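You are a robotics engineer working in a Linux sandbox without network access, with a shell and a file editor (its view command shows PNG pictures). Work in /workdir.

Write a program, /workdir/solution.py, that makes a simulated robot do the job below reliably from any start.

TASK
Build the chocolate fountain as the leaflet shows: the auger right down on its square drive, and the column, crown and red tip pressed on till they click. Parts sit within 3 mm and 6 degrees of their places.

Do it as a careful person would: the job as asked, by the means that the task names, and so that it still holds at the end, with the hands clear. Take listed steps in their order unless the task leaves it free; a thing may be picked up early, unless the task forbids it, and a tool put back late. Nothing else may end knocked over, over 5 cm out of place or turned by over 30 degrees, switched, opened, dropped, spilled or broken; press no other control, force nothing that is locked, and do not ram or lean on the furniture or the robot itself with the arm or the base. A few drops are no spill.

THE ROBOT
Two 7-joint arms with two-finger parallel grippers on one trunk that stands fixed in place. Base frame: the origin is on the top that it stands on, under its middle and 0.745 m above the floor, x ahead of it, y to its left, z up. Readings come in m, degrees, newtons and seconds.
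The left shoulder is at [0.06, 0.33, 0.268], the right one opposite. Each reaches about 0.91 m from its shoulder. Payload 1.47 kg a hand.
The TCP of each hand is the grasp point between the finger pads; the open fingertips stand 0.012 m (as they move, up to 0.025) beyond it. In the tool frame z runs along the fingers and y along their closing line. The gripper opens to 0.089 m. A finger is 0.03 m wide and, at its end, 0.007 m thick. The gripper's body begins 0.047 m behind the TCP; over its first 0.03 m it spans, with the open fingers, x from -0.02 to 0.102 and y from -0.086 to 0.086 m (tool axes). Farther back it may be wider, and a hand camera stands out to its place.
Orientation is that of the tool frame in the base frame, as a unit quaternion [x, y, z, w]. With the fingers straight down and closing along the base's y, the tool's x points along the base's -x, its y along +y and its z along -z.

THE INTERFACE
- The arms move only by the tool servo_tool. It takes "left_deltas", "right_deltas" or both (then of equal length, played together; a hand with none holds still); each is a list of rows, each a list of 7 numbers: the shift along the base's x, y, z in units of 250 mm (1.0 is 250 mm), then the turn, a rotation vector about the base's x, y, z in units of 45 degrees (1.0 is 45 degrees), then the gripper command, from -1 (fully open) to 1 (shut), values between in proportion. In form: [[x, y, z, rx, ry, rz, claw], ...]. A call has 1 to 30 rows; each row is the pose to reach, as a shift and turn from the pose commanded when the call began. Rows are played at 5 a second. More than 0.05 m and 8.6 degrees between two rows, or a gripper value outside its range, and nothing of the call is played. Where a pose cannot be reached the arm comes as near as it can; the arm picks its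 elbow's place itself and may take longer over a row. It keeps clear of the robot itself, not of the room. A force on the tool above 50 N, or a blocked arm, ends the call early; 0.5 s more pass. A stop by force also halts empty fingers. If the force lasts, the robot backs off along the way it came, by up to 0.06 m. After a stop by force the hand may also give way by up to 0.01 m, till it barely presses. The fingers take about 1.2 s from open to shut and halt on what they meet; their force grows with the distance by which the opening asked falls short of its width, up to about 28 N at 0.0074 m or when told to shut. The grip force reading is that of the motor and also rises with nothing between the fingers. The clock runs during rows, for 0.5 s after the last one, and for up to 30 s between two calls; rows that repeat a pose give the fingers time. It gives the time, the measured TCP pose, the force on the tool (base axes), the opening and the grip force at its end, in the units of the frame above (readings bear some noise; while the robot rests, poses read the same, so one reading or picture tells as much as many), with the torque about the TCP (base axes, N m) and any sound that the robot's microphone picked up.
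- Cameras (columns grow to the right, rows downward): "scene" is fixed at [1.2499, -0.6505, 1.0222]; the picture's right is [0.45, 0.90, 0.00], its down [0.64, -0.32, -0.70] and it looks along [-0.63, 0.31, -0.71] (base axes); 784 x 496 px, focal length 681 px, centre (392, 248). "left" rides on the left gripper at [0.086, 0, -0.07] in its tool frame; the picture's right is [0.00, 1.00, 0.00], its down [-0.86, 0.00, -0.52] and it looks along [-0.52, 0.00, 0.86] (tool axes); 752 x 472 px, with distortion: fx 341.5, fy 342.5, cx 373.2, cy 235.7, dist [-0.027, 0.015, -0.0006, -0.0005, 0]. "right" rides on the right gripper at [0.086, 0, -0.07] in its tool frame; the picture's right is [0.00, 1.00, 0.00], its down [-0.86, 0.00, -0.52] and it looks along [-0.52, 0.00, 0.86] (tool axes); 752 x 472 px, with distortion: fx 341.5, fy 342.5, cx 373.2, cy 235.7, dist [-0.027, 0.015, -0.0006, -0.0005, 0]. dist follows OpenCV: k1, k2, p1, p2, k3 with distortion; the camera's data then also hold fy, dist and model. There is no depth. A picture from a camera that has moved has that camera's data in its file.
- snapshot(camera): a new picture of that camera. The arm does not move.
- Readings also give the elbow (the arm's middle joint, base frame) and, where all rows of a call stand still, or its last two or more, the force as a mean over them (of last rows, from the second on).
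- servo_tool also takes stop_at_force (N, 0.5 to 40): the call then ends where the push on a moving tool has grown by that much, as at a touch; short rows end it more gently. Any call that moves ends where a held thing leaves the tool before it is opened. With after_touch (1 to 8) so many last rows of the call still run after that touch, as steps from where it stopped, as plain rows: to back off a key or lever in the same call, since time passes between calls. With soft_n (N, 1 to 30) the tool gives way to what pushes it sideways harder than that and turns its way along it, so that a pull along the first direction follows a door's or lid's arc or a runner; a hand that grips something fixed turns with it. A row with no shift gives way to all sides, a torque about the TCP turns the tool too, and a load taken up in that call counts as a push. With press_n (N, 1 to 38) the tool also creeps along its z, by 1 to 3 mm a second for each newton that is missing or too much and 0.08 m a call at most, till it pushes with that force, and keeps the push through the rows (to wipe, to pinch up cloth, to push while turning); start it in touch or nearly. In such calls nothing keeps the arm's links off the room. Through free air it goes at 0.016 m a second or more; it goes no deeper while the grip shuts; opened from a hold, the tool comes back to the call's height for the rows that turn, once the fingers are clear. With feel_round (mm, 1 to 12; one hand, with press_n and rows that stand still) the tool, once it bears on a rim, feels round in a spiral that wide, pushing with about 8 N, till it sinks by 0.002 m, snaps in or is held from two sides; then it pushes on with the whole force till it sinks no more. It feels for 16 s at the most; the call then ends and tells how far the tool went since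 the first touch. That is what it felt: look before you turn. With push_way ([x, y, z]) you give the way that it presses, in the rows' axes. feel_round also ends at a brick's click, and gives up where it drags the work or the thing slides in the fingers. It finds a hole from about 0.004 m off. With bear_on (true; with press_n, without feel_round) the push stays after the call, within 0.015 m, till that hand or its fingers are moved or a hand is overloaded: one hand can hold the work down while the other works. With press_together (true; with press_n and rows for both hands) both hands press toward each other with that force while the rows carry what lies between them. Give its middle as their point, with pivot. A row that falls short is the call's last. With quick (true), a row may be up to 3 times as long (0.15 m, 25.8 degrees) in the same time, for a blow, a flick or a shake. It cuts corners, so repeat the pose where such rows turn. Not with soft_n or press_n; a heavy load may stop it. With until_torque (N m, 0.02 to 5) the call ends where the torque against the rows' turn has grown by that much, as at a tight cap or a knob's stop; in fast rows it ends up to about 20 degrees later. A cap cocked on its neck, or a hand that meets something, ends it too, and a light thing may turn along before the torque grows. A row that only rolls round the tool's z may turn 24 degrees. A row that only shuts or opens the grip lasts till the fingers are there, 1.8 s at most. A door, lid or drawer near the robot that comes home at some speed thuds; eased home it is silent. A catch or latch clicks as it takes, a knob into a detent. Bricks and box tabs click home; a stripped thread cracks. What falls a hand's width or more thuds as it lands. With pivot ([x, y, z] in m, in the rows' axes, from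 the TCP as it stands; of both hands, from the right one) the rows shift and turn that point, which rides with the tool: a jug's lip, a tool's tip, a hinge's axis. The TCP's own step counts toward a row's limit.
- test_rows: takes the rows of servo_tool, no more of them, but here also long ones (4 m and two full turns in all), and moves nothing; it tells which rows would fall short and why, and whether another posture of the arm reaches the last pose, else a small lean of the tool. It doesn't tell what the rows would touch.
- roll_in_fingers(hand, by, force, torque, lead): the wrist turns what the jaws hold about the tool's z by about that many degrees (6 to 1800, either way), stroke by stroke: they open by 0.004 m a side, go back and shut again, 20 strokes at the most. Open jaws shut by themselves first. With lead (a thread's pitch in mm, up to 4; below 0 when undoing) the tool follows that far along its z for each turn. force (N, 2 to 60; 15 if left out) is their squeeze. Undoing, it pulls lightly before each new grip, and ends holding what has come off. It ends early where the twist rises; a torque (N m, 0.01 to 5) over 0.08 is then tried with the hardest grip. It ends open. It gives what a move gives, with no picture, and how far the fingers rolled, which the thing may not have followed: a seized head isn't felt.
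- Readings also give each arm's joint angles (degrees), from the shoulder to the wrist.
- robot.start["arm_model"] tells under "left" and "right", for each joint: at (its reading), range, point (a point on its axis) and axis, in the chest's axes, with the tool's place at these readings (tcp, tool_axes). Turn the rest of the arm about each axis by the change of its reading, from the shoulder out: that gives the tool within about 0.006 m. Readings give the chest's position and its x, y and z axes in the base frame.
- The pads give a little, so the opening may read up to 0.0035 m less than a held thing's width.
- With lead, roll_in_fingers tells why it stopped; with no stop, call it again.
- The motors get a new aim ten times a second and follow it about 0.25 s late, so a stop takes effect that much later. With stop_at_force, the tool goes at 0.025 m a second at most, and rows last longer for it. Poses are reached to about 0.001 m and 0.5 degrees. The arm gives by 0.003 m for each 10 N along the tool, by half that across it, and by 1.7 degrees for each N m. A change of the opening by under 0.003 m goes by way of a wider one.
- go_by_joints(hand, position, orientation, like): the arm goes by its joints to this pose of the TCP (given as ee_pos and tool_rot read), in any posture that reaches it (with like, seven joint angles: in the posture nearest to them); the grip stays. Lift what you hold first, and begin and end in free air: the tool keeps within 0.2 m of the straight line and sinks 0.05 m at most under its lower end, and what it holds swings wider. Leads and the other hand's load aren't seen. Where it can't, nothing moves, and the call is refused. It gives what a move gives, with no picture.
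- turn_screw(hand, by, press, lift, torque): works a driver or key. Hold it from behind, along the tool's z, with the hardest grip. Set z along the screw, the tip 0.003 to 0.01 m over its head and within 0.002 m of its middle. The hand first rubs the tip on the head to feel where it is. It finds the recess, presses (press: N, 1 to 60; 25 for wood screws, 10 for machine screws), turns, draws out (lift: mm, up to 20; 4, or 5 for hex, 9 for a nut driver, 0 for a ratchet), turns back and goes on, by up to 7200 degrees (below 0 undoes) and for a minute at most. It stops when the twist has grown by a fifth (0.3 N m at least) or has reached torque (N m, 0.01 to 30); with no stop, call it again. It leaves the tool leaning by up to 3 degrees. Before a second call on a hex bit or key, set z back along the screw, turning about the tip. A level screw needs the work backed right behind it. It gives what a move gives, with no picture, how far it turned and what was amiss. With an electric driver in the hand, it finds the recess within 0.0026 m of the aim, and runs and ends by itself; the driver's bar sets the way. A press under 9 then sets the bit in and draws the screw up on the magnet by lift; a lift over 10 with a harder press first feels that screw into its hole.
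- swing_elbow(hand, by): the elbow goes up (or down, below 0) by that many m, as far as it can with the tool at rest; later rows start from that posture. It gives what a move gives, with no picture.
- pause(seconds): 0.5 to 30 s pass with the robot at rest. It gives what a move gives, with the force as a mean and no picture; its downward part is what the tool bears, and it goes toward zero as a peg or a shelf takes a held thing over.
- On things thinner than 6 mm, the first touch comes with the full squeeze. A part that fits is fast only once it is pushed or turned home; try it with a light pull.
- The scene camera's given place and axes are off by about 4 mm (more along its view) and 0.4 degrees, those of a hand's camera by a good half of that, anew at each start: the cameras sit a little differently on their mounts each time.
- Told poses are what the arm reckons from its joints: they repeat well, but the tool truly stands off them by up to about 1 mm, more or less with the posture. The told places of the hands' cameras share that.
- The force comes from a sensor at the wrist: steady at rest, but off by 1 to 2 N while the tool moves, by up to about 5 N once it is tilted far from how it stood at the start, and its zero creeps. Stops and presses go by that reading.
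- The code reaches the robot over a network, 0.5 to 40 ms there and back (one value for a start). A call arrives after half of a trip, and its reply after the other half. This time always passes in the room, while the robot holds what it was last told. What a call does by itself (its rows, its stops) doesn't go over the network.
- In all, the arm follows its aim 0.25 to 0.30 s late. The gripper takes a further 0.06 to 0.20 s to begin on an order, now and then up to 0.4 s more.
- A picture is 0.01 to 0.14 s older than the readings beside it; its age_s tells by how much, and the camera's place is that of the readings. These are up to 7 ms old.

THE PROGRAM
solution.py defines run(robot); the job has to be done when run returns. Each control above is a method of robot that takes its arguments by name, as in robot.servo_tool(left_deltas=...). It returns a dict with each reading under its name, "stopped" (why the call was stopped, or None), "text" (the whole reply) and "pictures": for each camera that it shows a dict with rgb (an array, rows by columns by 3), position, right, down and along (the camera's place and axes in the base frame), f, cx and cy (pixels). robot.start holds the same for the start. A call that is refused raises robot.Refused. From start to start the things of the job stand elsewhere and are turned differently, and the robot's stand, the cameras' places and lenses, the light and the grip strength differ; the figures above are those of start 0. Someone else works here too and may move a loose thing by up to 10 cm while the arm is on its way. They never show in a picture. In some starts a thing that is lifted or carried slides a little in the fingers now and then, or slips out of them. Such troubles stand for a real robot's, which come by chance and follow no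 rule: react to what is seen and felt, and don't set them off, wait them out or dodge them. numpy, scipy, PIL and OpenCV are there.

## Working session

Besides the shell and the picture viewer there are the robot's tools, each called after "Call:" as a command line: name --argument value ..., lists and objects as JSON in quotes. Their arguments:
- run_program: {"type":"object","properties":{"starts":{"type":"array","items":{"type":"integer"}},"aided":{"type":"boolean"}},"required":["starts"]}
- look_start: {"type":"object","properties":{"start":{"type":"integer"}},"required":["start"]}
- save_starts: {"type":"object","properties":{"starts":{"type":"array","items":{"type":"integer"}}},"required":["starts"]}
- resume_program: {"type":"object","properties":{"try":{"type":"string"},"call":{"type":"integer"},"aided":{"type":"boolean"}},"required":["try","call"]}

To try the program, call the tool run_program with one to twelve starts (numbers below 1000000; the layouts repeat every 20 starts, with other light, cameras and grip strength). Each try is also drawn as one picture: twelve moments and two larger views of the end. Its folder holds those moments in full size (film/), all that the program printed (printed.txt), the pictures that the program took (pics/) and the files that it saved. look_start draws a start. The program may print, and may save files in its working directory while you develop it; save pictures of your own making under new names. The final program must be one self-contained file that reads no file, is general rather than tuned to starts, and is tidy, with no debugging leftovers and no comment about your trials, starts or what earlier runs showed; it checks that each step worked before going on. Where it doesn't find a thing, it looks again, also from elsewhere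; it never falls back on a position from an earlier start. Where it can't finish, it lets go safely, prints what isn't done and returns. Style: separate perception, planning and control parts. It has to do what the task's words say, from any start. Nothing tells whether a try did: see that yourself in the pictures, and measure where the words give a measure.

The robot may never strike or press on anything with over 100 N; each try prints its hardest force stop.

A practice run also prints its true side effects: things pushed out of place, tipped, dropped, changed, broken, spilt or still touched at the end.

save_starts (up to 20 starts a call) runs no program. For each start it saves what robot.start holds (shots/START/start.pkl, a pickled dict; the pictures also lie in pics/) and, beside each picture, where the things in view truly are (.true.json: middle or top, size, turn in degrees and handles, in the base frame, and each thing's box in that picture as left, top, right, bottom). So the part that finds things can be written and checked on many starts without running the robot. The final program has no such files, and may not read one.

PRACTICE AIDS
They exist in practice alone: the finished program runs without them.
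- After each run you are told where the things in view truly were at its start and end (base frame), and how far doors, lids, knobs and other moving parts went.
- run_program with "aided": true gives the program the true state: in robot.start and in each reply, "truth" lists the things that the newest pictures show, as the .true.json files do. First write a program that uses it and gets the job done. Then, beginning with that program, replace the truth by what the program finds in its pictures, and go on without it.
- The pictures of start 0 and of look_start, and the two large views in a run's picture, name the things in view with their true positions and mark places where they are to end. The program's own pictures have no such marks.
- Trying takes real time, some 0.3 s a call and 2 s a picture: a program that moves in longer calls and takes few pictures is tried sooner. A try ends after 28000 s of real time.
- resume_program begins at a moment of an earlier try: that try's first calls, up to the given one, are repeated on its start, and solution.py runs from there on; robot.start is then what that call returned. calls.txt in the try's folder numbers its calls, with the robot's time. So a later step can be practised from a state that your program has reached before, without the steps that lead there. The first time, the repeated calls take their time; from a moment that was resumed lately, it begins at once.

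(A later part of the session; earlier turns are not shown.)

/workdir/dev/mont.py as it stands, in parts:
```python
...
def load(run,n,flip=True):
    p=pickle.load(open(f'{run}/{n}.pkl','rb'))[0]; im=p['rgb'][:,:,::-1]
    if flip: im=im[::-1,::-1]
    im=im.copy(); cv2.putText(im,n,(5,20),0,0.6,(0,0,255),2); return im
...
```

```bash
cd /workdir; cat runs/008_start7/printed.txt | cut -c1-260 | head -120; ls runs/008_start7 runs/008_start7/pics | head -80
```

```text
small at t 187.7 [ 255.6 -131.7   53.4] e [0. 0. 0.] 0.0 F [0.0, 0.7, 0.2] T [-0.1, -0.01, 0.02] w 0.0661 q [7.4, -4.7, 12.2, 161.2, 58.7, 51.7, 29.8]  
grip t 189.8 [ 255.9 -131.7   53.6] e [0.3 0.  0.2] 0.0 F [0.1, 0.6, 0.3] T [-0.06, 0.01, 0.01] w 0.0416  
up t 191.7 [ 256.2 -131.9  102.8] e [ 0.4 -0.2 -0.3] 0.1 F [-0.2, 0.5, -0.3] T [-0.07, -0.03, -0.01] w 0.0416  
over t 197.9 [ 484.8 -261.1  288.9] e [-0.1 -1.  -0.2] 0.0 F [0.1, 0.8, 0.3] T [-0.12, 0.02, -0.01] w 0.0 q [-8.3, -5.6, -3.2, 120.0, 41.2, 80.2, 64.8]  
   truth small fountain tier [0.281, -0.142, 0.023] 148.0 0 [0.01, 0.036]
 t 199.7 [ 485.1 -260.3  273.1] e [ 0.2 -0.2 -0. ] 0.0 F [-0.1, 1.0, 0.4] T [-0.15, 0.0, -0.03] w 0.0  
in t 201.2 [ 485.1 -260.7  269.9] e [ 0.2 -0.6 -0.2] 0.0 F [-0.1, 1.0, 1.4] T [-0.15, -0.01, -0.03] w 0.0  
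in t 202.7 [ 485.3 -260.9  269.8] e [ 0.4 -0.8  2.7] 0.2 F [-0.5, 0.8, 6.2] T [-0.07, -0.03, -0.04] w 0.0  
in t 204.3 [ 486.2 -261.4  270.1] e [ 1.3 -1.3  6. ] 0.5 F [-0.5, 0.8, 11.1] T [-0.05, 0.0, 0.0] w 0.0  
in t 205.8 [ 486.3 -261.5  270. ] e [ 1.4 -1.4  8.9] 0.7 F [-1.8, 1.2, 16.2] T [-0.01, 0.03, 0.02] w 0.0  
light t 208.1 [ 486.2 -261.6  269.9] e [ 1.3 -1.5  8.8] 0.8 F [-0.1, 0.8, 0.0] T [-0.09, -0.01, -0.03] w 0.04  
0.0
   truth small fountain tier [0.281, -0.142, 0.023] 148.0 0 [0.01, 0.036]
soft t 209.9 [ 485.9 -261.9  240.3] e [0. 0. 0.] 0.0 F [-0.5, 0.9, 0.1] T [-0.11, -0.05, -0.07] w 0.04  
[-1.81407789  1.77866796  0.70275089]
   truth small fountain tier [0.281, -0.142, 0.023] 148.0 0 [0.01, 0.036]
soft t 211.8 [ 486.2 -261.3  205.3] e [0. 0. 0.] 0.0 F [-0.1, 0.5, 0.2] T [-0.08, 0.0, -0.03] w 0.04  
[-1.81304556  1.78037808  0.70235098]
   truth small fountain tier [0.281, -0.142, 0.023] 148.0 0 [0.01, 0.036]
soft t 213.8 [ 486.1 -261.4  171.1] e [0. 0. 0.] 0.0 F [-0.1, 0.7, 0.3] T [-0.11, 0.0, -0.02] w 0.04  
[-1.81304556  1.78037808  0.70235098]
   truth small fountain tier [0.281, -0.142, 0.023] 148.0 0 [0.01, 0.036]
open t 215.0 [ 486.  -261.4  171. ] e [-0.1  0.  -0.1] 0.0 F [-0.2, 0.8, 0.2] T [-0.11, -0.02, -0.04] w 0.054  
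away t 218.6 [ 464.6 -282.8  299.7] e [-0.3 -0.2 -0.3] 0.1 F [0.0, 0.9, 0.5] T [-0.15, 0.0, -0.03] w 0.054  {'heard': 'pop'}
   truth small fountain tier [0.281, -0.142, 0.023] 148.0 0 [0.01, 0.036]
crown at t 226.6 [ 644.8 -305.1   37.5] e [0. 0. 0.] 0.0 F [0.0, 0.4, 0.5] T [-0.05, -0.01, 0.0] w 0.0749 q [2.6, 36.0, -0.2, 99.5, 0.1, 44.7, 82.4]  
grip t 228.5 [ 645.  -305.    37.9] e [0.2 0.1 0.4] 0.1 F [-0.1, 0.4, 0.7] T [-0.06, 0.0, 0.0] w 0.0547  
up t 230.6 [ 645.2 -305.3   88.1] e [ 0.2 -0.3  0.5] 0.0 F [0.3, 0.3, 0.3] T [-0.05, 0.03, 0.0] w 0.0547  
over t 237.0 [ 491.1 -254.5  278.3] e [-0.2  0.2  0.7] 0.3 F [-0.2, -0.1, 0.0] T [0.02, -0.04, 0.0] w 0.0547 q [10.1, -7.8, -0.3, 117.2, 0.2, 70.5, 144.7]  
   truth copper crown [0.491, -0.255, 0.259] -56.0 0 [0.25, 0.268]
 t 238.9 [ 491.6 -254.6  257.9] e [0.3 0.1 0.3] 0.3 F [-0.1, 0.2, 0.0] T [-0.03, -0.03, 0.0] w 0.0547  
dn t 239.9 [ 491.5 -254.7  256.5] e [0.2 0.  0.4] 0.3 F [-0.1, 0.3, 0.1] T [-0.05, -0.01, 0.0] w 0.0547  
dn t 240.8 [ 491.8 -254.8  254.9] e [ 0.5 -0.1  0.3] 0.3 F [-0.3, 0.0, 0.7] T [-0.01, -0.05, 0.0] w 0.0547  
dn t 241.8 [ 491.8 -254.5  253.7] e [0.5 0.2 0.6] 0.3 F [-0.3, 0.2, 0.7] T [-0.04, -0.02, -0.01] w 0.0547  
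dn t 242.7 [ 491.8 -254.5  251.3] e [ 0.5  0.2 -0.3] 0.3 F [-0.2, -0.1, 0.2] T [0.01, -0.03, 0.0] w 0.0547  
dn t 243.6 [ 491.7 -254.7  250.1] e [0.4 0.  0. ] 0.3 F [0.1, 0.2, 0.4] T [-0.03, 0.02, -0.01] w 0.0547  
dn t 244.6 [ 491.5 -254.8  248.8] e [ 0.2 -0.1  0.2] 0.3 F [-0.3, 0.2, 0.4] T [-0.03, -0.05, 0.0] w 0.0547  
dn t 245.5 [ 491.7 -254.6  247.9] e [0.4 0.1 0.8] 0.3 F [-0.2, 0.1, 1.9] T [-0.03, 0.01, 0.01] w 0.0547  
dn t 246.4 [ 491.7 -254.4  247. ] e [0.4 0.3 1.4] 0.3 F [-0.3, 0.3, 3.2] T [0.0, 0.01, 0.0] w 0.0547  {'heard': 'snap'}
dn t 247.3 [ 492.  -254.5  246.1] e [0.7 0.2 2. ] 0.3 F [-0.4, 0.5, 4.2] T [-0.04, 0.02, 0.01] w 0.0547  
dn t 248.3 [ 492.6 -254.1  246.2] e [1.3 0.6 3.6] 0.4 F [-0.8, 0.3, 6.8] T [0.01, 0.04, 0.0] w 0.0547  
dn t 249.2 [ 492.5 -254.4  246.1] e [1.2 0.3 5. ] 0.5 F [-0.2, 0.1, 9.3] T [0.01, 0.09, 0.01] w 0.0547  
dn t 250.1 [ 492.5 -254.6  245.4] e [1.2 0.1 5.8] 0.6 F [-0.6, 0.3, 9.9] T [0.0, 0.05, 0.01] w 0.0544  
dn t 251.1 [ 493.5 -253.8  245.3] e [2.2 0.9 7.2] 0.7 F [-0.7, -0.2, 12.4] T [0.04, 0.07, 0.01] w 0.0544  
   truth copper crown [0.493, -0.254, 0.227] -58.0 1 [0.217, 0.237]
   truth copper crown [0.49, -0.255, 0.227] -59.0 0 [0.218, 0.236]
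tip at t 262.2 [ 678.7 -130.    40.1] e [0. 0. 0.] 0.0 F [0.1, -0.1, 0.8] T [0.01, 0.0, -0.01] w 0.04 q [17.1, 47.7, 1.1, 78.5, -0.8, 53.9, 153.3]  
grip t 263.6 [ 678.7 -130.    40. ] e [ 0.   0.  -0.1] 0.0 F [0.1, 0.1, 0.6] T [-0.01, 0.01, 0.0] w 0.018  
up t 265.5 [ 678.  -130.4   90.1] e [ 0.  -0.4  0.1] 0.0 F [0.0, 0.1, 0.6] T [-0.02, -0.01, -0.01] w 0.018  
over t 272.3 [ 490.5 -254.5  279.7] e [-0.8  0.2 -0.3] 0.1 F [0.0, 0.4, 0.4] T [-0.06, -0.01, -0.01] w 0.018 q [11.8, -7.8, -1.8, 116.9, -0.2, 71.0, 145.0]  
   truth red auger tip [0.49, -0.255, 0.26] 45.0 1 [0.25, 0.27]
 t 273.7 [ 490.9 -254.7  274. ] e [-0.4  0.   0. ] 0.1 F [-0.1, -0.2, 0.5] T [0.03, -0.02, 0.0] w 0.018  
dn t 274.6 [ 490.8 -254.7  272.5] e [-0.5  0.   0. ] 0.1 F [-0.2, -0.3, 0.4] T [0.04, -0.04, -0.01] w 0.018  
dn t 275.6 [ 490.6 -254.6  270.7] e [-0.7  0.1 -0.3] 0.1 F [-0.1, 0.0, 0.7] T [0.0, -0.03, 0.0] w 0.018  
dn t 276.5 [ 490.8 -254.7  270. ] e [-0.5  0.   0.5] 0.1 F [-0.1, 0.1, 1.7] T [-0.02, -0.02, 0.0] w 0.018  
dn t 277.4 [ 490.9 -254.6  269. ] e [-0.4  0.1  1. ] 0.1 F [-0.1, -0.1, 3.1] T [0.01, -0.03, 0.0] w 0.018  
dn t 278.4 [ 491.  -254.6  267.8] e [-0.3  0.1  1.3] 0.1 F [-0.2, -0.2, 3.2] T [0.03, -0.04, 0.0] w 0.018  
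dn t 279.3 [ 491.5 -254.7  267.1] e [0.2 0.  2.1] 0.1 F [-0.1, -0.4, 5.2] T [0.04, 0.01, 0.0] w 0.018  
dn t 280.2 [ 491.3 -255.   266.6] e [ 0.  -0.3  3.1] 0.3 F [-0.1, -0.2, 5.8] T [0.03, 0.01, 0.0] w 0.018  
dn t 281.2 [ 491.9 -254.9  265.9] e [ 0.6 -0.2  3.9] 0.3 F [-0.5, -0.1, 7.1] T [0.03, -0.04, 0.0] w 0.018  
dn t 282.1 [ 491.7 -254.5  263.2] e [0.4 0.2 2.7] 0.1 F [0.1, 0.0, 5.3] T [-0.02, 0.06, 0.0] w 0.018  
dn t 283.0 [ 491.3 -254.7  262.4] e [0.  0.  3.4] 0.3 F [0.0, 0.1, 6.7] T [-0.02, 0.02, 0.0] w 0.018  
dn t 284.0 [ 491.3 -254.1  260.4] e [0.  0.6 2.9] 0.3 F [0.1, -0.2, 6.5] T [0.02, 0.04, 0.0] w 0.018  {'heard': 'snap'}
dn t 284.9 [ 491.8 -255.   260.3] e [ 0.5 -0.3  4.3] 0.3 F [-0.2, 0.2, 7.4] T [-0.01, 0.04, 0.0] w 0.018  
dn t 285.8 [ 492.3 -254.6  260.3] e [1.  0.1 5.8] 0.3 F [-0.2, -0.4, 10.7] T [0.07, 0.06, 0.0] w 0.018  
dn t 286.8 [ 492.6 -254.7  260.1] e [1.3 0.  7.1] 0.5 F [-0.3, 0.0, 12.1] T [0.02, 0.09, -0.01] w 0.018  
   truth red auger tip [0.492, -0.255, 0.242] 44.0 1 [0.232, 0.252]
   truth red auger tip [0.491, -0.255, 0.242] 44.0 1 [0.232, 0.252]
runs/008_start7:
calls.txt
crown_at.pkl
crown_done.pkl
crown_near.pkl
crown_over.pkl
crown_pre.pkl
crown_up.pkl
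film
film.png
final.pkl
pics
printed.txt
small_at.pkl
small_done.pkl
small_near.pkl
small_over.pkl
small_pre.pkl
small_seat.pkl
small_up.pkl
solution.py
tip_at.pkl
tip_done.pkl
tip_near.pkl
tip_over.pkl
tip_pre.pkl
tip_up.pkl

runs/008_start7/pics:
196_right.json
196_right.png
198_right.json
198_right.png
201_right.json
201_right.png
206_right.json
206_right.png
207_scene.json
207_scene.png
209_right.json
209_right.png
215_scene.json
215_scene.png
217_scene.json
217_scene.png
219_scene.json
219_scene.png
221_scene.json
221_scene.png
222_right.json
222_right.png
226_right.json
226_right.png
227_scene.json
227_scene.png
231_right.json
231_right.png
233_right.json
233_right.png
237_right.json
237_right.png
241_right.json
241_right.png
242_scene.json
242_scene.png
244_right.json
244_right.png
259_scene.json
259_scene.png
262_right.json
262_right.png
263_scene.json
263_scene.png
267_right.json
267_right.png
269_right.json
269_right.png
272_right.json
272_right.png
277_right.json
```

```bash
cd /workdir; cat dev/geo.py; echo -----; cat dev/vis0.py; echo -----; cat dev/mont.py; echo ----; diff <(cat dev/lib0.py) solution.py | cut -c1-200
```

```text
import sys; sys.path.insert(0,'dev')
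from vis0 import *
from scipy.optimize import least_squares
from scipy.ndimage import map_coordinates
np.set_printoptions(precision=2,suppress=True,linewidth=200)
def L(run,n):
    c=Cam(pickle.load(open(f'runs/{run}/{n}.pkl','rb'))[0]); c.o0=c.o.copy(); c.R0=c.R.copy(); c.f=cv2.GaussianBlur(c.im.astype(np.float32),(0,0),0.6); c.n=n
    g=c.f.max(2); m=(g<55).astype(np.uint8); n_,lab=cv2.connectedComponents(m); ids=[i for i in set(lab[-3]) if i]
    c.mask=cv2.dilate(np.isin(lab,ids).astype(np.uint8),np.ones((9,9)))>0
    return c
def setcal(cs,x):
    for c in cs: c.o=c.o0+c.R0@(x[:3]*1e-3); c.R=c.R0@Rot.from_rotvec(np.radians(x[3:6])).as_matrix()
def circ(ctr,r,z,ph): return np.stack([ctr[0]+r*np.cos(ph),ctr[1]+r*np.sin(ph),z+0*ph],-1)*1e-3
def edges(c,P,N,rng):
    t=np.arange(-rng-1,rng+1.01,0.5); Q=P[:,None]+N[:,None]*t[None,:,None]
    S=cv2.remap(c.f,Q[...,0].astype(np.float32),Q[...,1].astype(np.float32),cv2.INTER_CUBIC)
    G=np.linalg.norm(S[:,2:]-S[:,:-2],axis=2); t=t[1:-1]
    pk=(G[:,1:-1]>=G[:,2:])&(G[:,1:-1]>=G[:,:-2]); W=np.sqrt(G[:,1:-1])*pk*np.exp(-0.5*(t[1:-1]/(0.7*rng))**2)
    k=W.argmax(1)+1; i=np.arange(len(P)); a,b,d=G[i,k-1],G[i,k],G[i,k+1]
    off=t[k]+0.5*np.clip(0.5*(a-d)/(a-2*b+d-1e-6),-1,1)
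    h,w=c.mask.shape; ok=(P[:,0]>6)&(P[:,0]<w-6)&(P[:,1]>6)&(P[:,1]<h-6)&(b>5)&(W.max(1)>0)
    ok[ok]&=~c.mask[P[ok,1].astype(int),P[ok,0].astype(int)]
    return P+N*off[:,None],ok
def fit(cs,ctr,circles,cal,free_cal=False,fixz=(),free_ctr=True,sched=(6,4,3,2,2,1.5),arcs=None):
    nc=len(circles); x=np.r_[cal,ctr,np.array(circles,float).ravel()]
    free=np.ones(len(x),bool); free[:6]=free_cal; free[6:8]=free_ctr
    for j in fixz: free[9+2*j]=False
    for rng in sched:
        setcal(cs,x); obs=[]
        for c in cs:
            for j in range(nc):
                ph=np.linspace(0,2*np.pi,180,endpoint=False)
                if arcs and arcs[j] is not None:
                    d=c.o[:2]*1e3-x[6:8]; ph=arcs[j](np.arctan2(d[1],d[0]))
                P=c.px(circ(x[6:8],x[8+2*j],x[9+2*j],ph)); T=c.px(circ(x[6:8],x[8+2*j],x[9+2*j],ph+1e-3))-P
                N=np.stack([T[:,1],-T[:,0]],1); N/=np.linalg.norm(N,axis=1)[:,None]
                E,ok=edges(c,P,N,rng); obs.append((c,j,ph[ok],E[ok],N[ok]))
        def res(y):
            xx=x.copy(); xx[free]=y; setcal(cs,xx)
            return np.concatenate([((c.px(circ(xx[6:8],xx[8+2*j],xx[9+2*j],ph))-E)*N).sum(1) for c,j,ph,E,N in obs]+[xx[:3]/3,xx[3:6]/0.3])
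        s=least_squares(res,x[free],loss='cauchy',f_scale=rng/5); x[free]=s.x
    setcal(cs,x); r=res(x[free])
    print('cal',x[:6],'ctr',x[6:8],'circles',x[8:].reshape(-1,2).tolist().__repr__()[:0],np.round(x[8:].reshape(-1,2),2).tolist(),'med',np.median(abs(r)).round(3))
    return x
def draw(c,ctr,circles,f=3,size=None):
    P=[c.px(circ(ctr,r,z,np.linspace(0,2*np.pi,72))) for r,z in circles]; A=np.vstack(P)
    lo=np.maximum(A.min(0)-15,0).astype(int); hi=np.minimum(A.max(0)+15,c.im.shape[1::-1]).astype(int)
    if size: f=size/max(hi-lo)
    im=cv2.resize(gam(c.im[lo[1]:hi[1],lo[0]:hi[0]],0.8),None,fx=f,fy=f,interpolation=cv2.INTER_CUBIC)
    for p in P:
        for q in (p-lo+0.5)*f-0.5: cv2.circle(im,(int(q[0]*16),int(q[1]*16)),16,(0,255,0),-1,cv2.LINE_AA,4)
    return im[::-1,::-1]
def joint(cs,objs,cal,free_cal,sched=(6,4,3,2,2,1.5),verbose=True):
    """objs: list of dict(ctr,circles=[(r,z,freer,freez,arc)],views,freectr). cal: 6 + focal scale (%)"""
    x=list(cal); free=list(free_cal); idx=[]
    for o in objs:
        i0=len(x); x+=list(o['ctr']); free+=[o.get('freectr',True)]*2
        for c in o['circles']: x+=[c[0],c[1]]; free+=[c[2],c[3]]
        idx.append(i0)
    x=np.array(x,float); free=np.array(free,bool)
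    for c in cs:
        if not hasattr(c,'K0'): c.K0=c.K.copy()
    def sc(x):
        setcal(cs,x)
        for c in cs: c.K=c.K0.copy(); c.K[0,0]*=1+x[6]/100; c.K[1,1]*=1+x[6]/100
    for rng in sched:
        sc(x); obs=[]
        for o,i0 in zip(objs,idx):
            for c in cs:
                if c.n not in o['views']: continue
                for j,ci in enumerate(o['circles']):
                    d=c.o[:2]*1e3-x[i0:i0+2]; a0=np.arctan2(d[1],d[0]); arc=ci[4] if len(ci)>4 else (0,180)
                    ph=np.radians(np.arange(arc[0]+1,arc[1],3)); ph=a0+np.r_[ph,-ph]
                    k=i0+2+2*j
                    P=c.px(circ(x[i0:i0+2],x[k],x[k+1],ph)); T=c.px(circ(x[i0:i0+2],x[k],x[k+1],ph+1e-3))-P
                    N=np.stack([T[:,1],-T[:,0]],1); N/=np.linalg.norm(N,axis=1)[:,None]
                    E,ok=edges(c,P,N,rng); obs.append((c,i0,k,ph[ok],E[ok],N[ok]))
        def parts(y):
            xx=x.copy(); xx[free]=y; sc(xx)
            return [((c.px(circ(xx[i0:i0+2],xx[k],xx[k+1],ph))-E)*N).sum(1) for c,i0,k,ph,E,N in obs]+[xx[:3]/5,xx[3:6]/0.5]
        s=least_squares(lambda y:np.concatenate(parts(y)),x[free],loss='cauchy',f_scale=rng/5); x[free]=s.x
    r=parts(x[free]); print('cal',x[:7],'med',np.median(abs(np.concatenate(r))).round(3))
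    for o,i0 in zip(objs,idx):
        o['fit']=(x[i0:i0+2],x[i0+2:i0+2+2*len(o['circles'])].reshape(-1,2))
        print('  ',o['name'],o['fit'][0],np.round(o['fit'][1],2).tolist(),{c.n:0 for c in []} or '',[round(float(np.median(abs(np.concatenate([ri for ri,ob in zip(r,obs) if ob[0] is c and ob[1]==i0])))),2) for c in cs if c.n in o['views']])
    return x[:7]
-----
import numpy as np, cv2, pickle
from scipy.spatial.transform import Rotation as Rot
class Cam:
    def __init__(s,p):
        s.o=np.array(p['position'],float); s.R=Rot.from_matrix(np.array([p['right'],p['down'],p['along']]).T).as_matrix()
        s.K=np.array([[p['f'],0,p['cx']],[0,p.get('fy',p['f']),p['cy']],[0,0,1]])
        s.im=p['rgb'][:,:,::-1].copy()
        if 'dist' in p: s.im=cv2.undistort(s.im,s.K,np.array(p['dist']))
    def px(s,X):
        c=(np.array(X,float)-s.o)@s.R; return (c@s.K.T)[...,:2]/c[...,2:]
    def plane(s,o,u,v,ur,vr,res=0.00025):
        U,V=np.meshgrid(np.arange(*ur,res),np.arange(*vr,res))
        X=np.array(o)+U[...,None]*np.array(u)+V[...,None]*np.array(v)
        q=s.px(X).astype(np.float32)
        im=cv2.remap(s.im,q[...,0],q[...,1],cv2.INTER_CUBIC)
        return im
def ticks(im,ur,vr,res,step=0.01,lab=2):
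    im=im.copy(); o=im.copy()
    for k in range(int(np.ceil(ur[0]/step)),int(ur[1]/step)+1):
        x=int(round((k*step-ur[0])/res)); cv2.line(o,(x,0),(x,im.shape[0]),(0,255,0) if k else (0,0,255),1)
        if k%lab==0: cv2.putText(im,'%d'%round(k*step*1e3),(x+2,12),0,0.4,(255,0,0),1); cv2.putText(o,'%d'%round(k*step*1e3),(x+2,12),0,0.4,(255,0,0),1)
    for k in range(int(np.ceil(vr[0]/step)),int(vr[1]/step)+1):
        y=int(round((k*step-vr[0])/res)); cv2.line(o,(0,y),(im.shape[1],y),(0,255,0) if k else (0,0,255),1)
        if k%lab==0: cv2.putText(im,'%d'%round(k*step*1e3),(2,y-2),0,0.4,(255,0,0),1); cv2.putText(o,'%d'%round(k*step*1e3),(2,y-2),0,0.4,(255,0,0),1)
    return cv2.addWeighted(im,0.65,o,0.35,0)
def gam(im,g=0.6): return (255*(im/255.)**g).astype(np.uint8)
-----
import sys,pickle,cv2,numpy as np
def load(run,n,flip=True):
    p=pickle.load(open(f'{run}/{n}.pkl','rb'))[0]; im=p['rgb'][:,:,::-1]
    if flip: im=im[::-1,::-1]
    im=im.copy(); cv2.putText(im,n,(5,20),0,0.6,(0,0,255),2); return im
def grid(ims,cols,out):
    h=max(i.shape[0] for i in ims); w=max(i.shape[1] for i in ims)
    ims=[cv2.copyMakeBorder(i,0,h-i.shape[0],0,w-i.shape[1],0) for i in ims]
    while len(ims)%cols: ims.append(ims[0]*0)
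    cv2.imwrite(out,np.vstack([np.hstack(ims[i:i+cols]) for i in range(0,len(ims),cols)]))
if __name__=='__main__':
    grid([load(sys.argv[1],n) for n in sys.argv[3:]],2,sys.argv[2])
----
71a72,107
> def run(robot):
>     robot.start=robot.pause(seconds=0.5); a=Arm(robot,'right'); a.claw=cl(0.054)
>     B=np.array([0.4903,-0.2547])
>     def ring(name,c,h,yaw,w,seat,z0,th=42,d=0.003):
>         p,R=grasp(c,h,yaw,th,w,d)
>         a.move([a.p[0],a.p[1],0.32]); a.move([p[0],p[1],0.32],R,claw=cl(w+0.024)); a.move(p+[0,0,0.05],hold=2); a.snap(name+'_pre')
>         a.move(p,step=0.005,hold=2,stop_at_force=4); a.say(name+' at',1); a.snap(name+'_at'); a.grip(); a.say('grip')
>         a.move(p+[0,0,0.05],step=0.01,hold=2); a.say('up'); a.snap(name+'_up'); 
>         a.move([p[0],p[1],0.29],step=0.02)
>         p,R=grasp(B,0.246+h-z0,45,th,w,d)
>         a.move(p+[0,0,0.01],R,step=0.02); a.move(p,hold=2); a.say('over',1); a.snap(name+'_over'); a.truth(name[:5])
>         a.move(p-[0,0,0.016],step=0.005,hold=2); a.say(); a.snap(name+'_near')
>         for k in range(4):
>             a.move(a.p-[0,0,0.003],step=0.001,hold=1); a.say('in')
>         a.move(claw=cl(w-0.002),hold=2); a.say('light'); print(a.r['right_gripper_force']); a.truth(name[:5])
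>         z=p[2]-(0.246-seat)
>         for k in range(3):
>             a.move(a.p-[0,0,(a.p[2]-z)/(3-k)],step=0.005,soft_n=2,stop_at_force=8); a.say('soft'); print(a.rot.as_rotvec()); a.truth(name[:5])
>         a.snap(name+'_seat')
>         a.grip(w+0.012); a.say('open')
>         a.move(a.p+[0,0,0.004]-rz(45).apply([0.03,0,0]),step=0.01); a.move([a.p[0],a.p[1],0.3],step=0.02,hold=2); a.say('away'); a.snap(name+'_done'); a.truth(name[:5])
>     ring('small',[0.252,-0.125],0.0255,120,0.042,0.128,0.010)
>     def top(name,c,h,yaw,w,seat,z0,wo,off):
>         p,R=grasp(c,h,yaw,0,w)
>         a.move([a.p[0],a.p[1],0.32]); a.move([p[0],p[1],0.32],R,claw=cl(wo)); a.move(p+[0,0,0.05],hold=2); a.snap(name+'_pre')
>         a.move(p,step=0.005,hold=2,stop_at_force=4); a.say(name+' at',1); a.snap(name+'_at'); a.grip(); a.say('grip')
>         a.move(p+[0,0,0.05],step=0.01,hold=2); a.say('up'); a.snap(name+'_up'); 
>         a.move([p[0],p[1],0.30],step=0.02)
>         p,R=grasp(B+off,0.250+h-z0,45,0,w)
>         a.move(p+[0,0,0.01],R,step=0.02); a.move(p,hold=2); a.say('over',1); a.snap(name+'_over'); a.truth(name)
>         a.move(p-[0,0,0.250-seat-0.012],step=0.005,hold=2); a.say(); a.snap(name+'_near')
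>         probe(a,0.021,0.0015,12); a.truth(name)
>         a.grip(wo); a.move(a.p+[0,0,0.04],step=0.01,hold=2); a.snap(name+'_done'); a.truth(name)
>     top('crown',[0.645,-0.305],0.016,100,0.056,0.218,0.010,0.075,np.array([0.001,0]))
>     top('tip',[0.678,-0.13],0.015,45,0.018,0.232,0.010,0.04,np.array([0.001,0]))
>     a.move(a.p+[0,0,0.03]); a.cam_to([0.40,-0.40,0.22],tool(60,45),hold=2); a.snap('final')
```

```bash
cd /workdir; python3 dev/mont.py runs/008_start7 tmp/m.png small_at small_up small_over small_seat small_done final; cat runs/008_start7/calls.txt | sed -n 190,230p | cut -c1-200
```

```text
190 213.8 s snapshot
191 215.0 s servo_tool
192 216.3 s servo_tool
193 218.6 s servo_tool
194 218.6 s snapshot
195 218.6 s snapshot
196 219.4 s servo_tool
197 221.3 s servo_tool
198 223.4 s servo_tool
199 223.4 s snapshot
200 226.6 s servo_tool
201 226.6 s snapshot
202 228.5 s servo_tool
203 230.6 s servo_tool
204 230.6 s snapshot
205 233.4 s servo_tool
206 235.8 s servo_tool
207 237.0 s servo_tool
208 237.0 s snapshot
209 237.0 s snapshot
210 238.9 s servo_tool
211 238.9 s snapshot
212 239.9 s servo_tool
213 240.8 s servo_tool
214 241.8 s servo_tool
215 242.7 s servo_tool
216 243.6 s servo_tool
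217 244.6 s servo_tool
218 245.5 s servo_tool
219 246.4 s servo_tool
220 247.3 s servo_tool
221 248.3 s servo_tool
222 249.2 s servo_tool
223 250.1 s servo_tool
224 251.1 s servo_tool
225 251.1 s snapshot
226 252.6 s servo_tool
227 254.4 s servo_tool
228 254.4 s snapshot
229 254.4 s snapshot
230 255.3 s servo_tool
```

View /workdir/tmp/m.png

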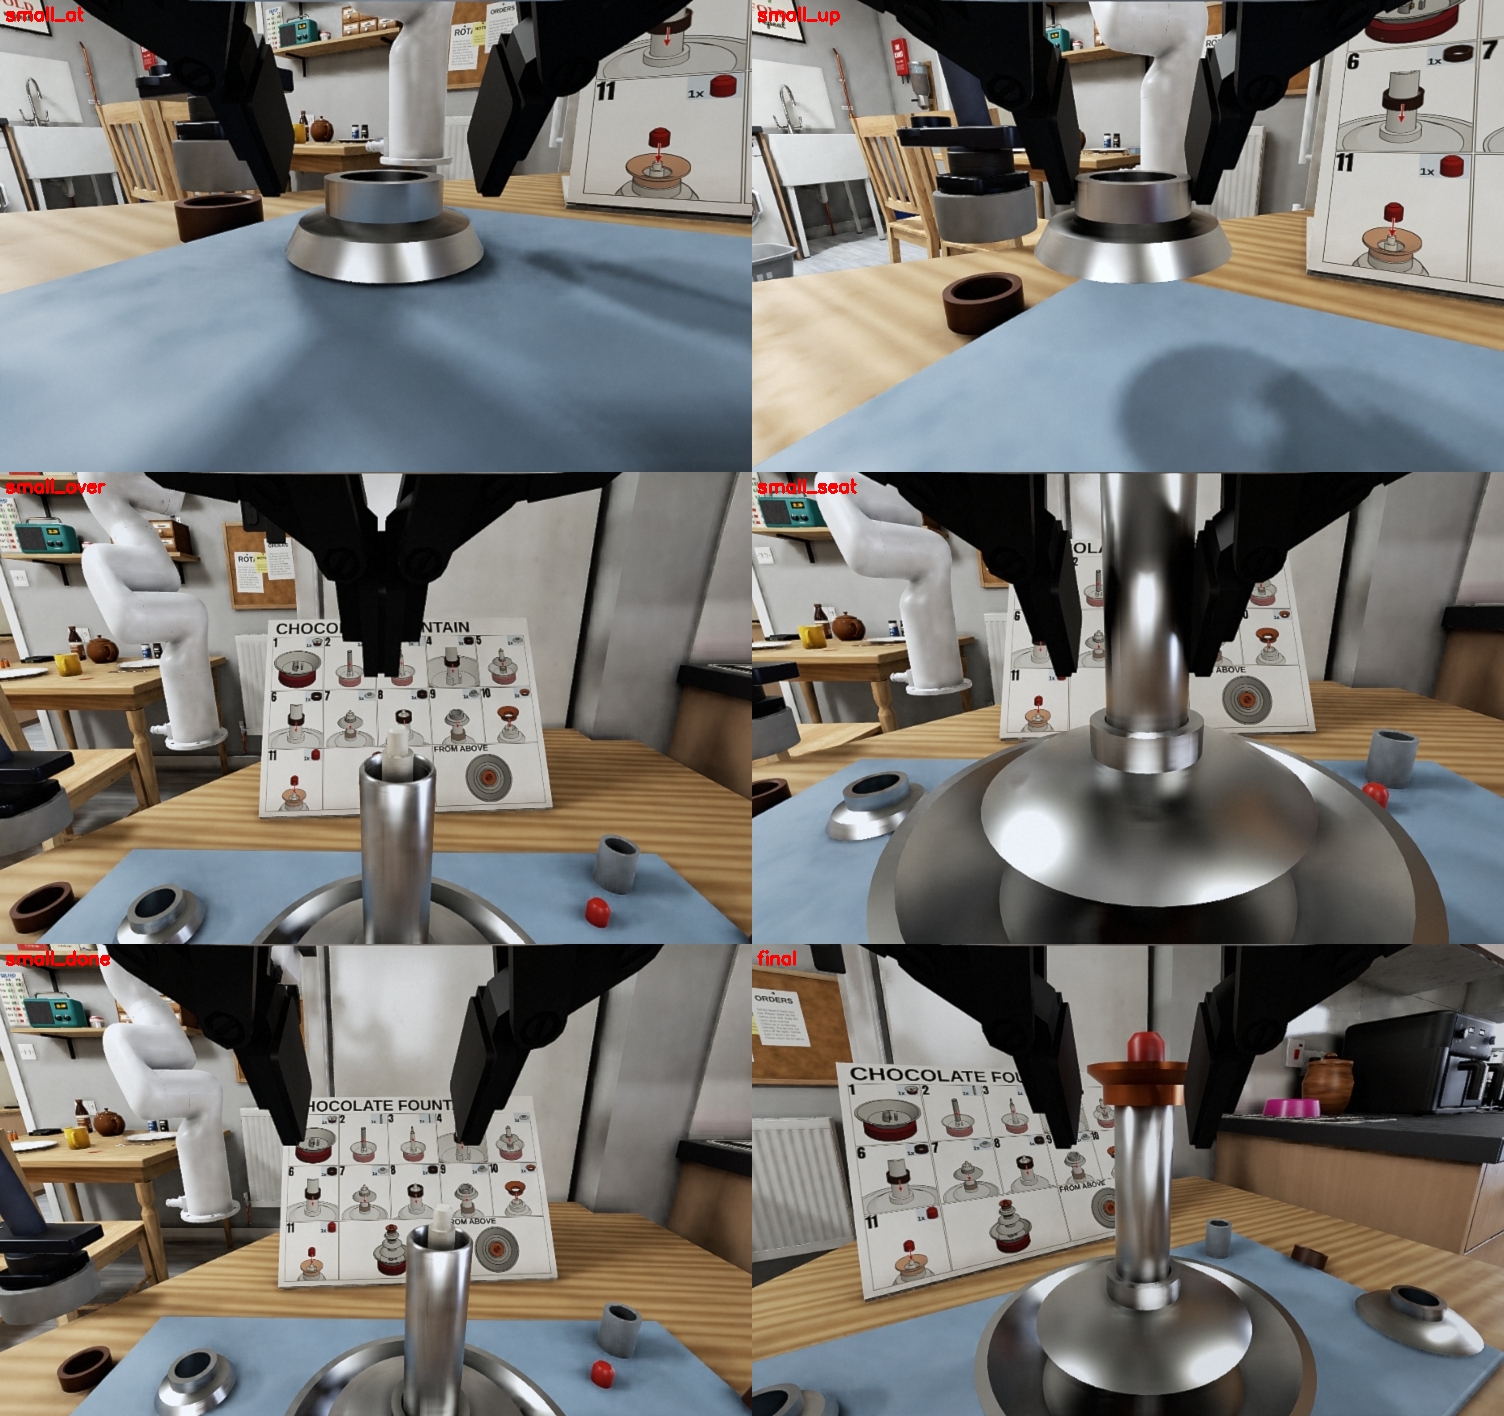

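View /workdir/runs/008_start7/film.png

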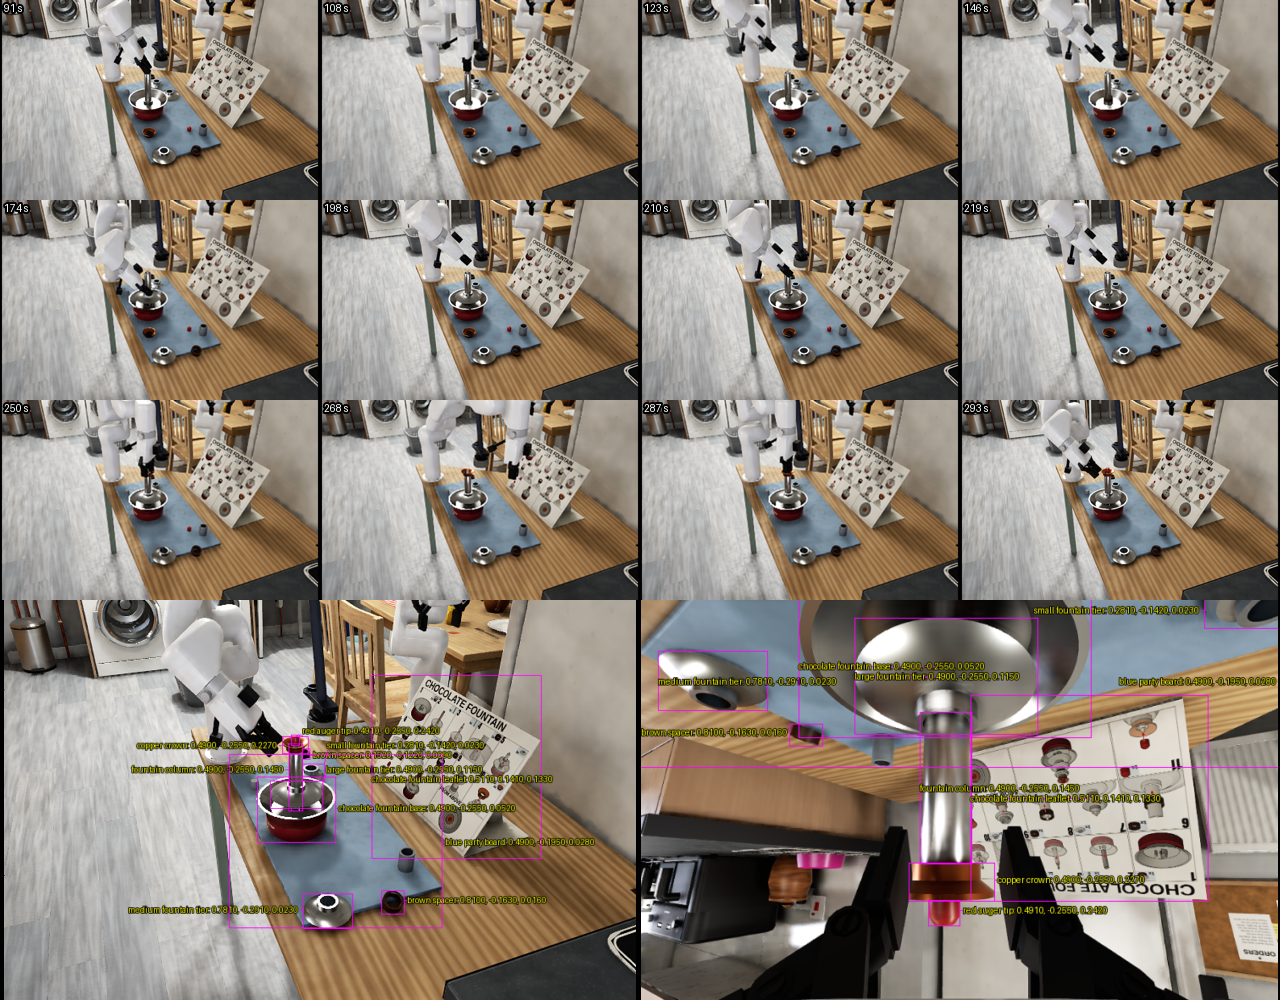

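```bash
cd /workdir; sed -n 158,175p runs/008_start7/calls.txt; echo; grep -n -i -B3 -A4 "left the" runs/00[34]*/printed.txt | cut -c1-250; grep -n -A22 "^def run" runs/004_start0/solution.py | cut -c1-220; grep -n -A25 "^def run" runs/003_start0/solution.py | cut -c1-220
```

```text
158 175.1 s servo_tool
159 176.5 s servo_tool
160 178.2 s servo_tool
161 179.2 s pause
162 180.3 s servo_tool
163 182.4 s servo_tool
164 184.6 s servo_tool
165 184.6 s snapshot
166 187.7 s servo_tool
167 187.7 s snapshot
168 189.8 s servo_tool
169 191.7 s servo_tool
170 191.7 s snapshot
171 194.3 s servo_tool
172 196.2 s servo_tool
173 197.9 s servo_tool
174 197.9 s snapshot
175 197.9 s snapshot

runs/004_start0/printed.txt-26-column down t 132.6 pos [0.2625, -0.3168, 0.1687] err mm [ 0.5 -0.8 -1.3] aerr 0.38 F [0.4, 0.1, 0.0] T [-0.01, 0.05, 0.01] w 0.0604 0.1 q [-33.8, -67.7, 34.2, 167.1, 31.8, 78.7, 123.4] STOP None {'hardest press of base
runs/004_start0/printed.txt-27-grip t 134.2 pos [0.2625, -0.3168, 0.1687] err mm [ 0.5 -0.8 -1.3] aerr 0.38 F [0.1, 0.1, 0.2] T [-0.02, 0.03, 0.0] w 0.0293 27.3 q [-33.8, -67.7, 34.2, 167.1, 31.8, 78.7, 123.4] STOP None {'hardest press of base, trunk
runs/004_start0/printed.txt-28-lifted t 137.8 pos [0.2625, -0.3168, 0.3387] err mm [ 0.5 -0.8 -1.3] aerr 0.38 F [0.2, 0.0, -0.9] T [0.0, 0.01, 0.0] w 0.0293 27.5 q [-40.6, -61.6, 21.6, 138.5, 19.0, 100.8, 123.6] STOP None {'hardest press of base, tru
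runs/004_start0/printed.txt:29: t 139.9 pos [0.3923, -0.1682, 0.472] err mm [0. 0. 0.] aerr 0.00 F [0.1, 0.3, -0.2] T [-0.03, 0.01, 0.01] w 0.0 22.8 q [-69.1, -42.1, 50.5, 88.0, 35.3, 116.8, 169.1] STOP stopped in row 9 (right hand): the held thing l
runs/004_start0/printed.txt-30- t 143.9 pos [0.3995, -0.1603, 0.4383] err mm [-0.5 -0.3  0.3] aerr 0.18 F [0.2, -0.3, -0.7] T [0.12, 0.0, 0.04] w 0.0 23.1 q [-35.3, -28.3, 19.6, 124.5, 66.1, 102.5, 73.4] STOP None {'hardest press of base, trunk or ar
runs/004_start0/printed.txt-31-put t 152.7 pos [0.2617, -0.3171, 0.168] err mm [0. 0. 0.] aerr 0.00 F [0.1, 0.2, -0.1] T [-0.02, 0.0, 0.0] w 0.0 23.1 q [-39.9, -71.8, 38.4, 166.7, 36.5, 82.6, 118.5] STOP None {'hardest press of base, trunk or arm so 
runs/004_start0/printed.txt-32- t 159.7 pos [0.7003, -0.1042, 0.1695] err mm [-0.2  0.3  0.2] aerr 0.32 F [0.5, 0.0, -0.4] T [0.02, 0.04, 0.02] w 0.06 0.0 q [-121.9, -47.5, 121.1, 85.7, 60.0, 59.2, 120.5] STOP None {'hardest press of base, trunk or a
runs/004_start0/printed.txt-33- t 163.1 pos [0.7507, -0.1615, 0.0756] err mm [-0.3  0.3  0.1] aerr 0.43 F [0.5, 0.0, -0.1] T [0.02, 0.05, 0.02] w 0.06 0.0 q [-127.4, -59.6, 125.1, 85.6, 71.9, 43.2, 134.3] STOP None {'hardest press of base, trunk or a
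59:def run(robot):
60-    a=Arm(robot,'right'); l=Arm(robot,'left')
61-    T={}
62-    for t in robot.start['truth']: T.setdefault(t['name'],[]).append(np.array(t['centre']))
63-    l.move([0.35,0.15,0.45]); l.cam_to([0.40,0.02,0.40],tool(-90,59),hold=2); l.say('left')
64-    a.move([0.40,-0.25,0.36],tool(30)); a.say()
65-    a.move([0.40,-0.25,0.34],tool(0),hold=2); a.say(); l.snap('g_open'); a.snap('r_open')
66-    a.grip(0.042); a.move(hold=3); a.say(); l.snap('g_42'); a.snap('r_42')
67-    a.grip(); a.move(hold=3); a.say(); l.snap('g_0'); a.snap('r_0')
68-    a.move([0.40,-0.25,0.34],tool(90),claw=-1,hold=2); a.say(); l.snap('g_open90')
69-    a.grip(0.042); a.move(hold=3); a.say(); l.snap('g_42_90')
70-    a.grip(0.089)
71-    def show(name,c,z,yaw,w=0.07,up=0.0,pitch=0):
72-        a.move([c[0],c[1],0.34],tool(yaw,pitch),claw=1-2*w/0.0887)
73-        a.move([c[0],c[1],z+0.06],hold=2); a.snap(name+'_pre')
74-        a.move([c[0],c[1],z],step=0.01,hold=2); a.say(name+' down'); a.snap(name+'_at')
75-        a.grip(); a.say('grip')
76-        a.move([c[0],c[1],z+0.06],step=0.01); a.move([c[0],c[1],0.34],hold=3); a.say('lifted'); a.snap(name+'_held')
77-        a.move([0.40,-0.16,0.42+up],tool(0),hold=2); a.say(); l.snap(name+'_side')
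78-        a.move([0.40,-0.16,0.42+up*0.3],tool(90,60),hold=2); a.say(); l.snap(name+'_under')
79-        a.move([0.40,-0.2,0.40],tool(yaw,pitch))
80-        a.move([c[0],c[1],0.34]); a.move([c[0],c[1],z+0.05],hold=1)
81-        a.move([c[0],c[1],z-0.002],step=0.005,stop_at_force=4); a.say('put')
59:def run(robot):
60-    a=Arm(robot,'right'); l=Arm(robot,'left')
61-    t=time.time()
62-    l.move([0.25,0.35,0.42]); l.say('left'); print(l.r['text']); print(l.r.keys(), l.r['pictures'].keys())
63-    a.move([0.45,-0.2,0.36]); a.say()
64-    R=tool(90,20)
65-    c=np.array([0.51,0.105,0.14])
66-    a.look_at(c,0.36,R,hold=2); a.say(); a.snap('leaf0')
67-    for dx in(-0.14,0,0.14):
68-        for u in (0.05,-0.05):
69-            a.look_at(c+[dx,0.5*u,0.85*u+0.03],0.22,R,hold=2); a.say(); a.snap()
70-    a.move([0.45,-0.2,0.36],tool(0)); a.say()
71-    a.look_at([0.49,-0.255,0.06],0.2,tool(0),hold=2); a.say(); a.snap('base0')
72-    a.look_at([0.49,-0.255,0.06],0.2,tool(0,-31),hold=2); a.say(); a.snap('base1')
73-    a.move([0.45,-0.2,0.36],tool(0)); a.say()
74-    a.look_at([0.72,-0.085,0.15],0.22,tool(0,20),hold=2); a.say(); a.snap('auger0')
75-    a.look_at([0.65,-0.28,0.02],0.18,tool(0,0),hold=2); a.say(); a.snap('crown0')
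76-    print(time.time()-t)
```

```bash
cd /workdir; cat > tmp/m20.py <<'E'
import pickle,cv2,numpy as np
ims=[]
for s in range(20):
    st=pickle.load(open(f'shots/{s}/start.pkl','rb'))
    im=st['pictures']['right']['rgb'][::-1,::-1,::-1]
    im=cv2.resize(im,(376,236),interpolation=cv2.INTER_AREA); cv2.putText(im,str(s),(5,20),0,0.6,(0,0,255),2); ims.append(im)
    print(s,st['right_ee_pos'],st['right_joint angles'],'|',st['left_ee_pos'],st['left_joint angles'][-1])
cv2.imwrite('tmp/m.png',np.vstack([np.hstack(ims[i:i+4]) for i in range(0,20,4)]))
print(st['arm_model']['right'])
E
python3 tmp/m20.py
```

```text
0 [0.3863, -0.4094, 0.3096] [-47.0, -31.8, 25.7, 129.5, 13.4, 80.0, 152.9] | [0.3899, 0.0401, 0.3174] -139.7
1 [0.3912, -0.2473, 0.2838] [74.2, -42.0, -45.1, 131.5, -28.6, 82.1, -138.2] | [0.3774, 0.1027, 0.3553] -141.2
2 [0.3857, -0.2555, 0.3264] [73.4, -42.5, -41.6, 125.6, -26.8, 89.1, -139.1] | [0.3172, 0.0451, 0.3679] -134.5
3 [0.3156, -0.2326, 0.37] [61.2, -44.5, -24.0, 126.3, -16.6, 95.5, -138.0] | [0.3879, 0.0534, 0.3051] -140.9
4 [0.3548, -0.2971, 0.3592] [73.7, -52.7, -38.1, 124.1, -29.9, 100.3, -137.6] | [0.3898, 0.0362, 0.3318] -139.3
5 [0.368, -0.2798, 0.3653] [74.1, -47.7, -38.8, 121.3, -27.9, 98.1, -138.7] | [0.4625, 0.0202, 0.355] -141.4
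6 [0.3482, -0.3051, 0.3392] [71.5, -55.5, -38.2, 128.6, -31.1, 98.7, -137.8] | [0.3898, 0.0437, 0.3387] -140.1
7 [0.3424, -0.3615, 0.3534] [-52.4, -45.5, 28.4, 128.1, 19.9, 93.4, 149.6] | [0.39, 0.0399, 0.308] -139.1
8 [0.3935, -0.3197, 0.3087] [60.9, -42.7, -42.1, 128.7, -27.1, 86.1, -150.7] | [0.3866, 0.0612, 0.2997] -139.6
9 [0.4154, -0.3355, 0.2866] [-58.4, -36.8, 44.7, 129.3, 25.3, 79.8, 155.2] | [0.3181, 0.0322, 0.3757] -134.1
10 [0.6652, -0.3297, 0.2163] [-32.5, 34.5, 45.3, 81.5, -24.7, 74.2, -165.6] | [0.4621, 0.0252, 0.3682] -142.0
11 [0.3349, -0.3196, 0.3662] [64.4, -53.4, -33.7, 125.6, -27.0, 101.3, -142.9] | [0.4622, 0.016, 0.3007] -140.8
12 [0.439, -0.386, 0.3109] [-60.3, -26.7, 41.9, 121.5, 17.9, 79.7, 155.1] | [0.3189, 0.0306, 0.3714] -132.2
13 [0.4279, -0.28, 0.3566] [87.1, -44.7, -51.4, 113.6, -33.5, 96.9, -138.9] | [0.3806, 0.0916, 0.3106] -143.2
14 [0.4544, -0.4827, 0.3099] [-68.1, -15.2, 41.4, 114.9, 10.3, 76.7, 150.0] | [0.3198, -0.0262, 0.3749] -126.6
15 [0.3682, -0.2804, 0.3341] [71.2, -48.3, -39.5, 127.2, -28.4, 93.2, -139.3] | [0.3874, 0.0556, 0.3126] -141.1
16 [0.3673, -0.2814, 0.3365] [71.3, -48.4, -39.4, 126.8, -28.4, 93.7, -139.3] | [0.3177, 0.0383, 0.382] -133.5
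17 [0.3619, -0.2876, 0.3316] [70.1, -50.0, -38.8, 128.5, -29.0, 93.9, -139.4] | [0.3185, 0.0324, 0.366] -132.0
18 [0.3139, -0.2337, 0.382] [64.9, -45.1, -25.3, 123.9, -17.8, 98.1, -136.1] | [0.3874, 0.0572, 0.3097] -140.9
19 [0.3659, -0.2834, 0.3463] [71.8, -48.4, -38.9, 125.1, -28.2, 95.6, -139.4] | [0.3895, 0.0322, 0.2903] -138.7
{'at': [71.76, -48.38, -38.9, 125.09, -28.17, 95.57, -139.35], 'range': [[-175.0, 175.0], [-116.0, 118.0], [-175.0, 175.0], [-3.0, 181.0], [-175.0, 175.0], [-95.0, 178.0], [-175.0, 175.0]], 'point': [[0.06, -0.33, 0.0], [0.06, -0.33, 0.0], [-0.0086, -0.538, 0.1946], [0.0312, -0.5226, 0.2252], [0.3087, -0.3322, 0.3255], [0.3087, -0.3322, 0.3255], [0.3662, -0.2828, 0.2283]], 'axis': [[0.0, 0.0, 1.0], [-0.9498, 0.313, 0.0], [-0.234, -0.71, 0.6642], [-0.6087, 0.6397, 0.4694], [0.7548, 0.6491, 0.0942], [-0.652, 0.7583, -0.0006], [-0.0018, -0.0023, -1.0]], 'slides': [False, False, False, False, False, False, False], 'tcp': [0.3659, -0.2832, 0.0785], 'tool_axes': [[-1.0, -0.0007, 0.0018], [-0.0007, 1.0, -0.0023], [-0.0018, -0.0023, -1.0]]}
```

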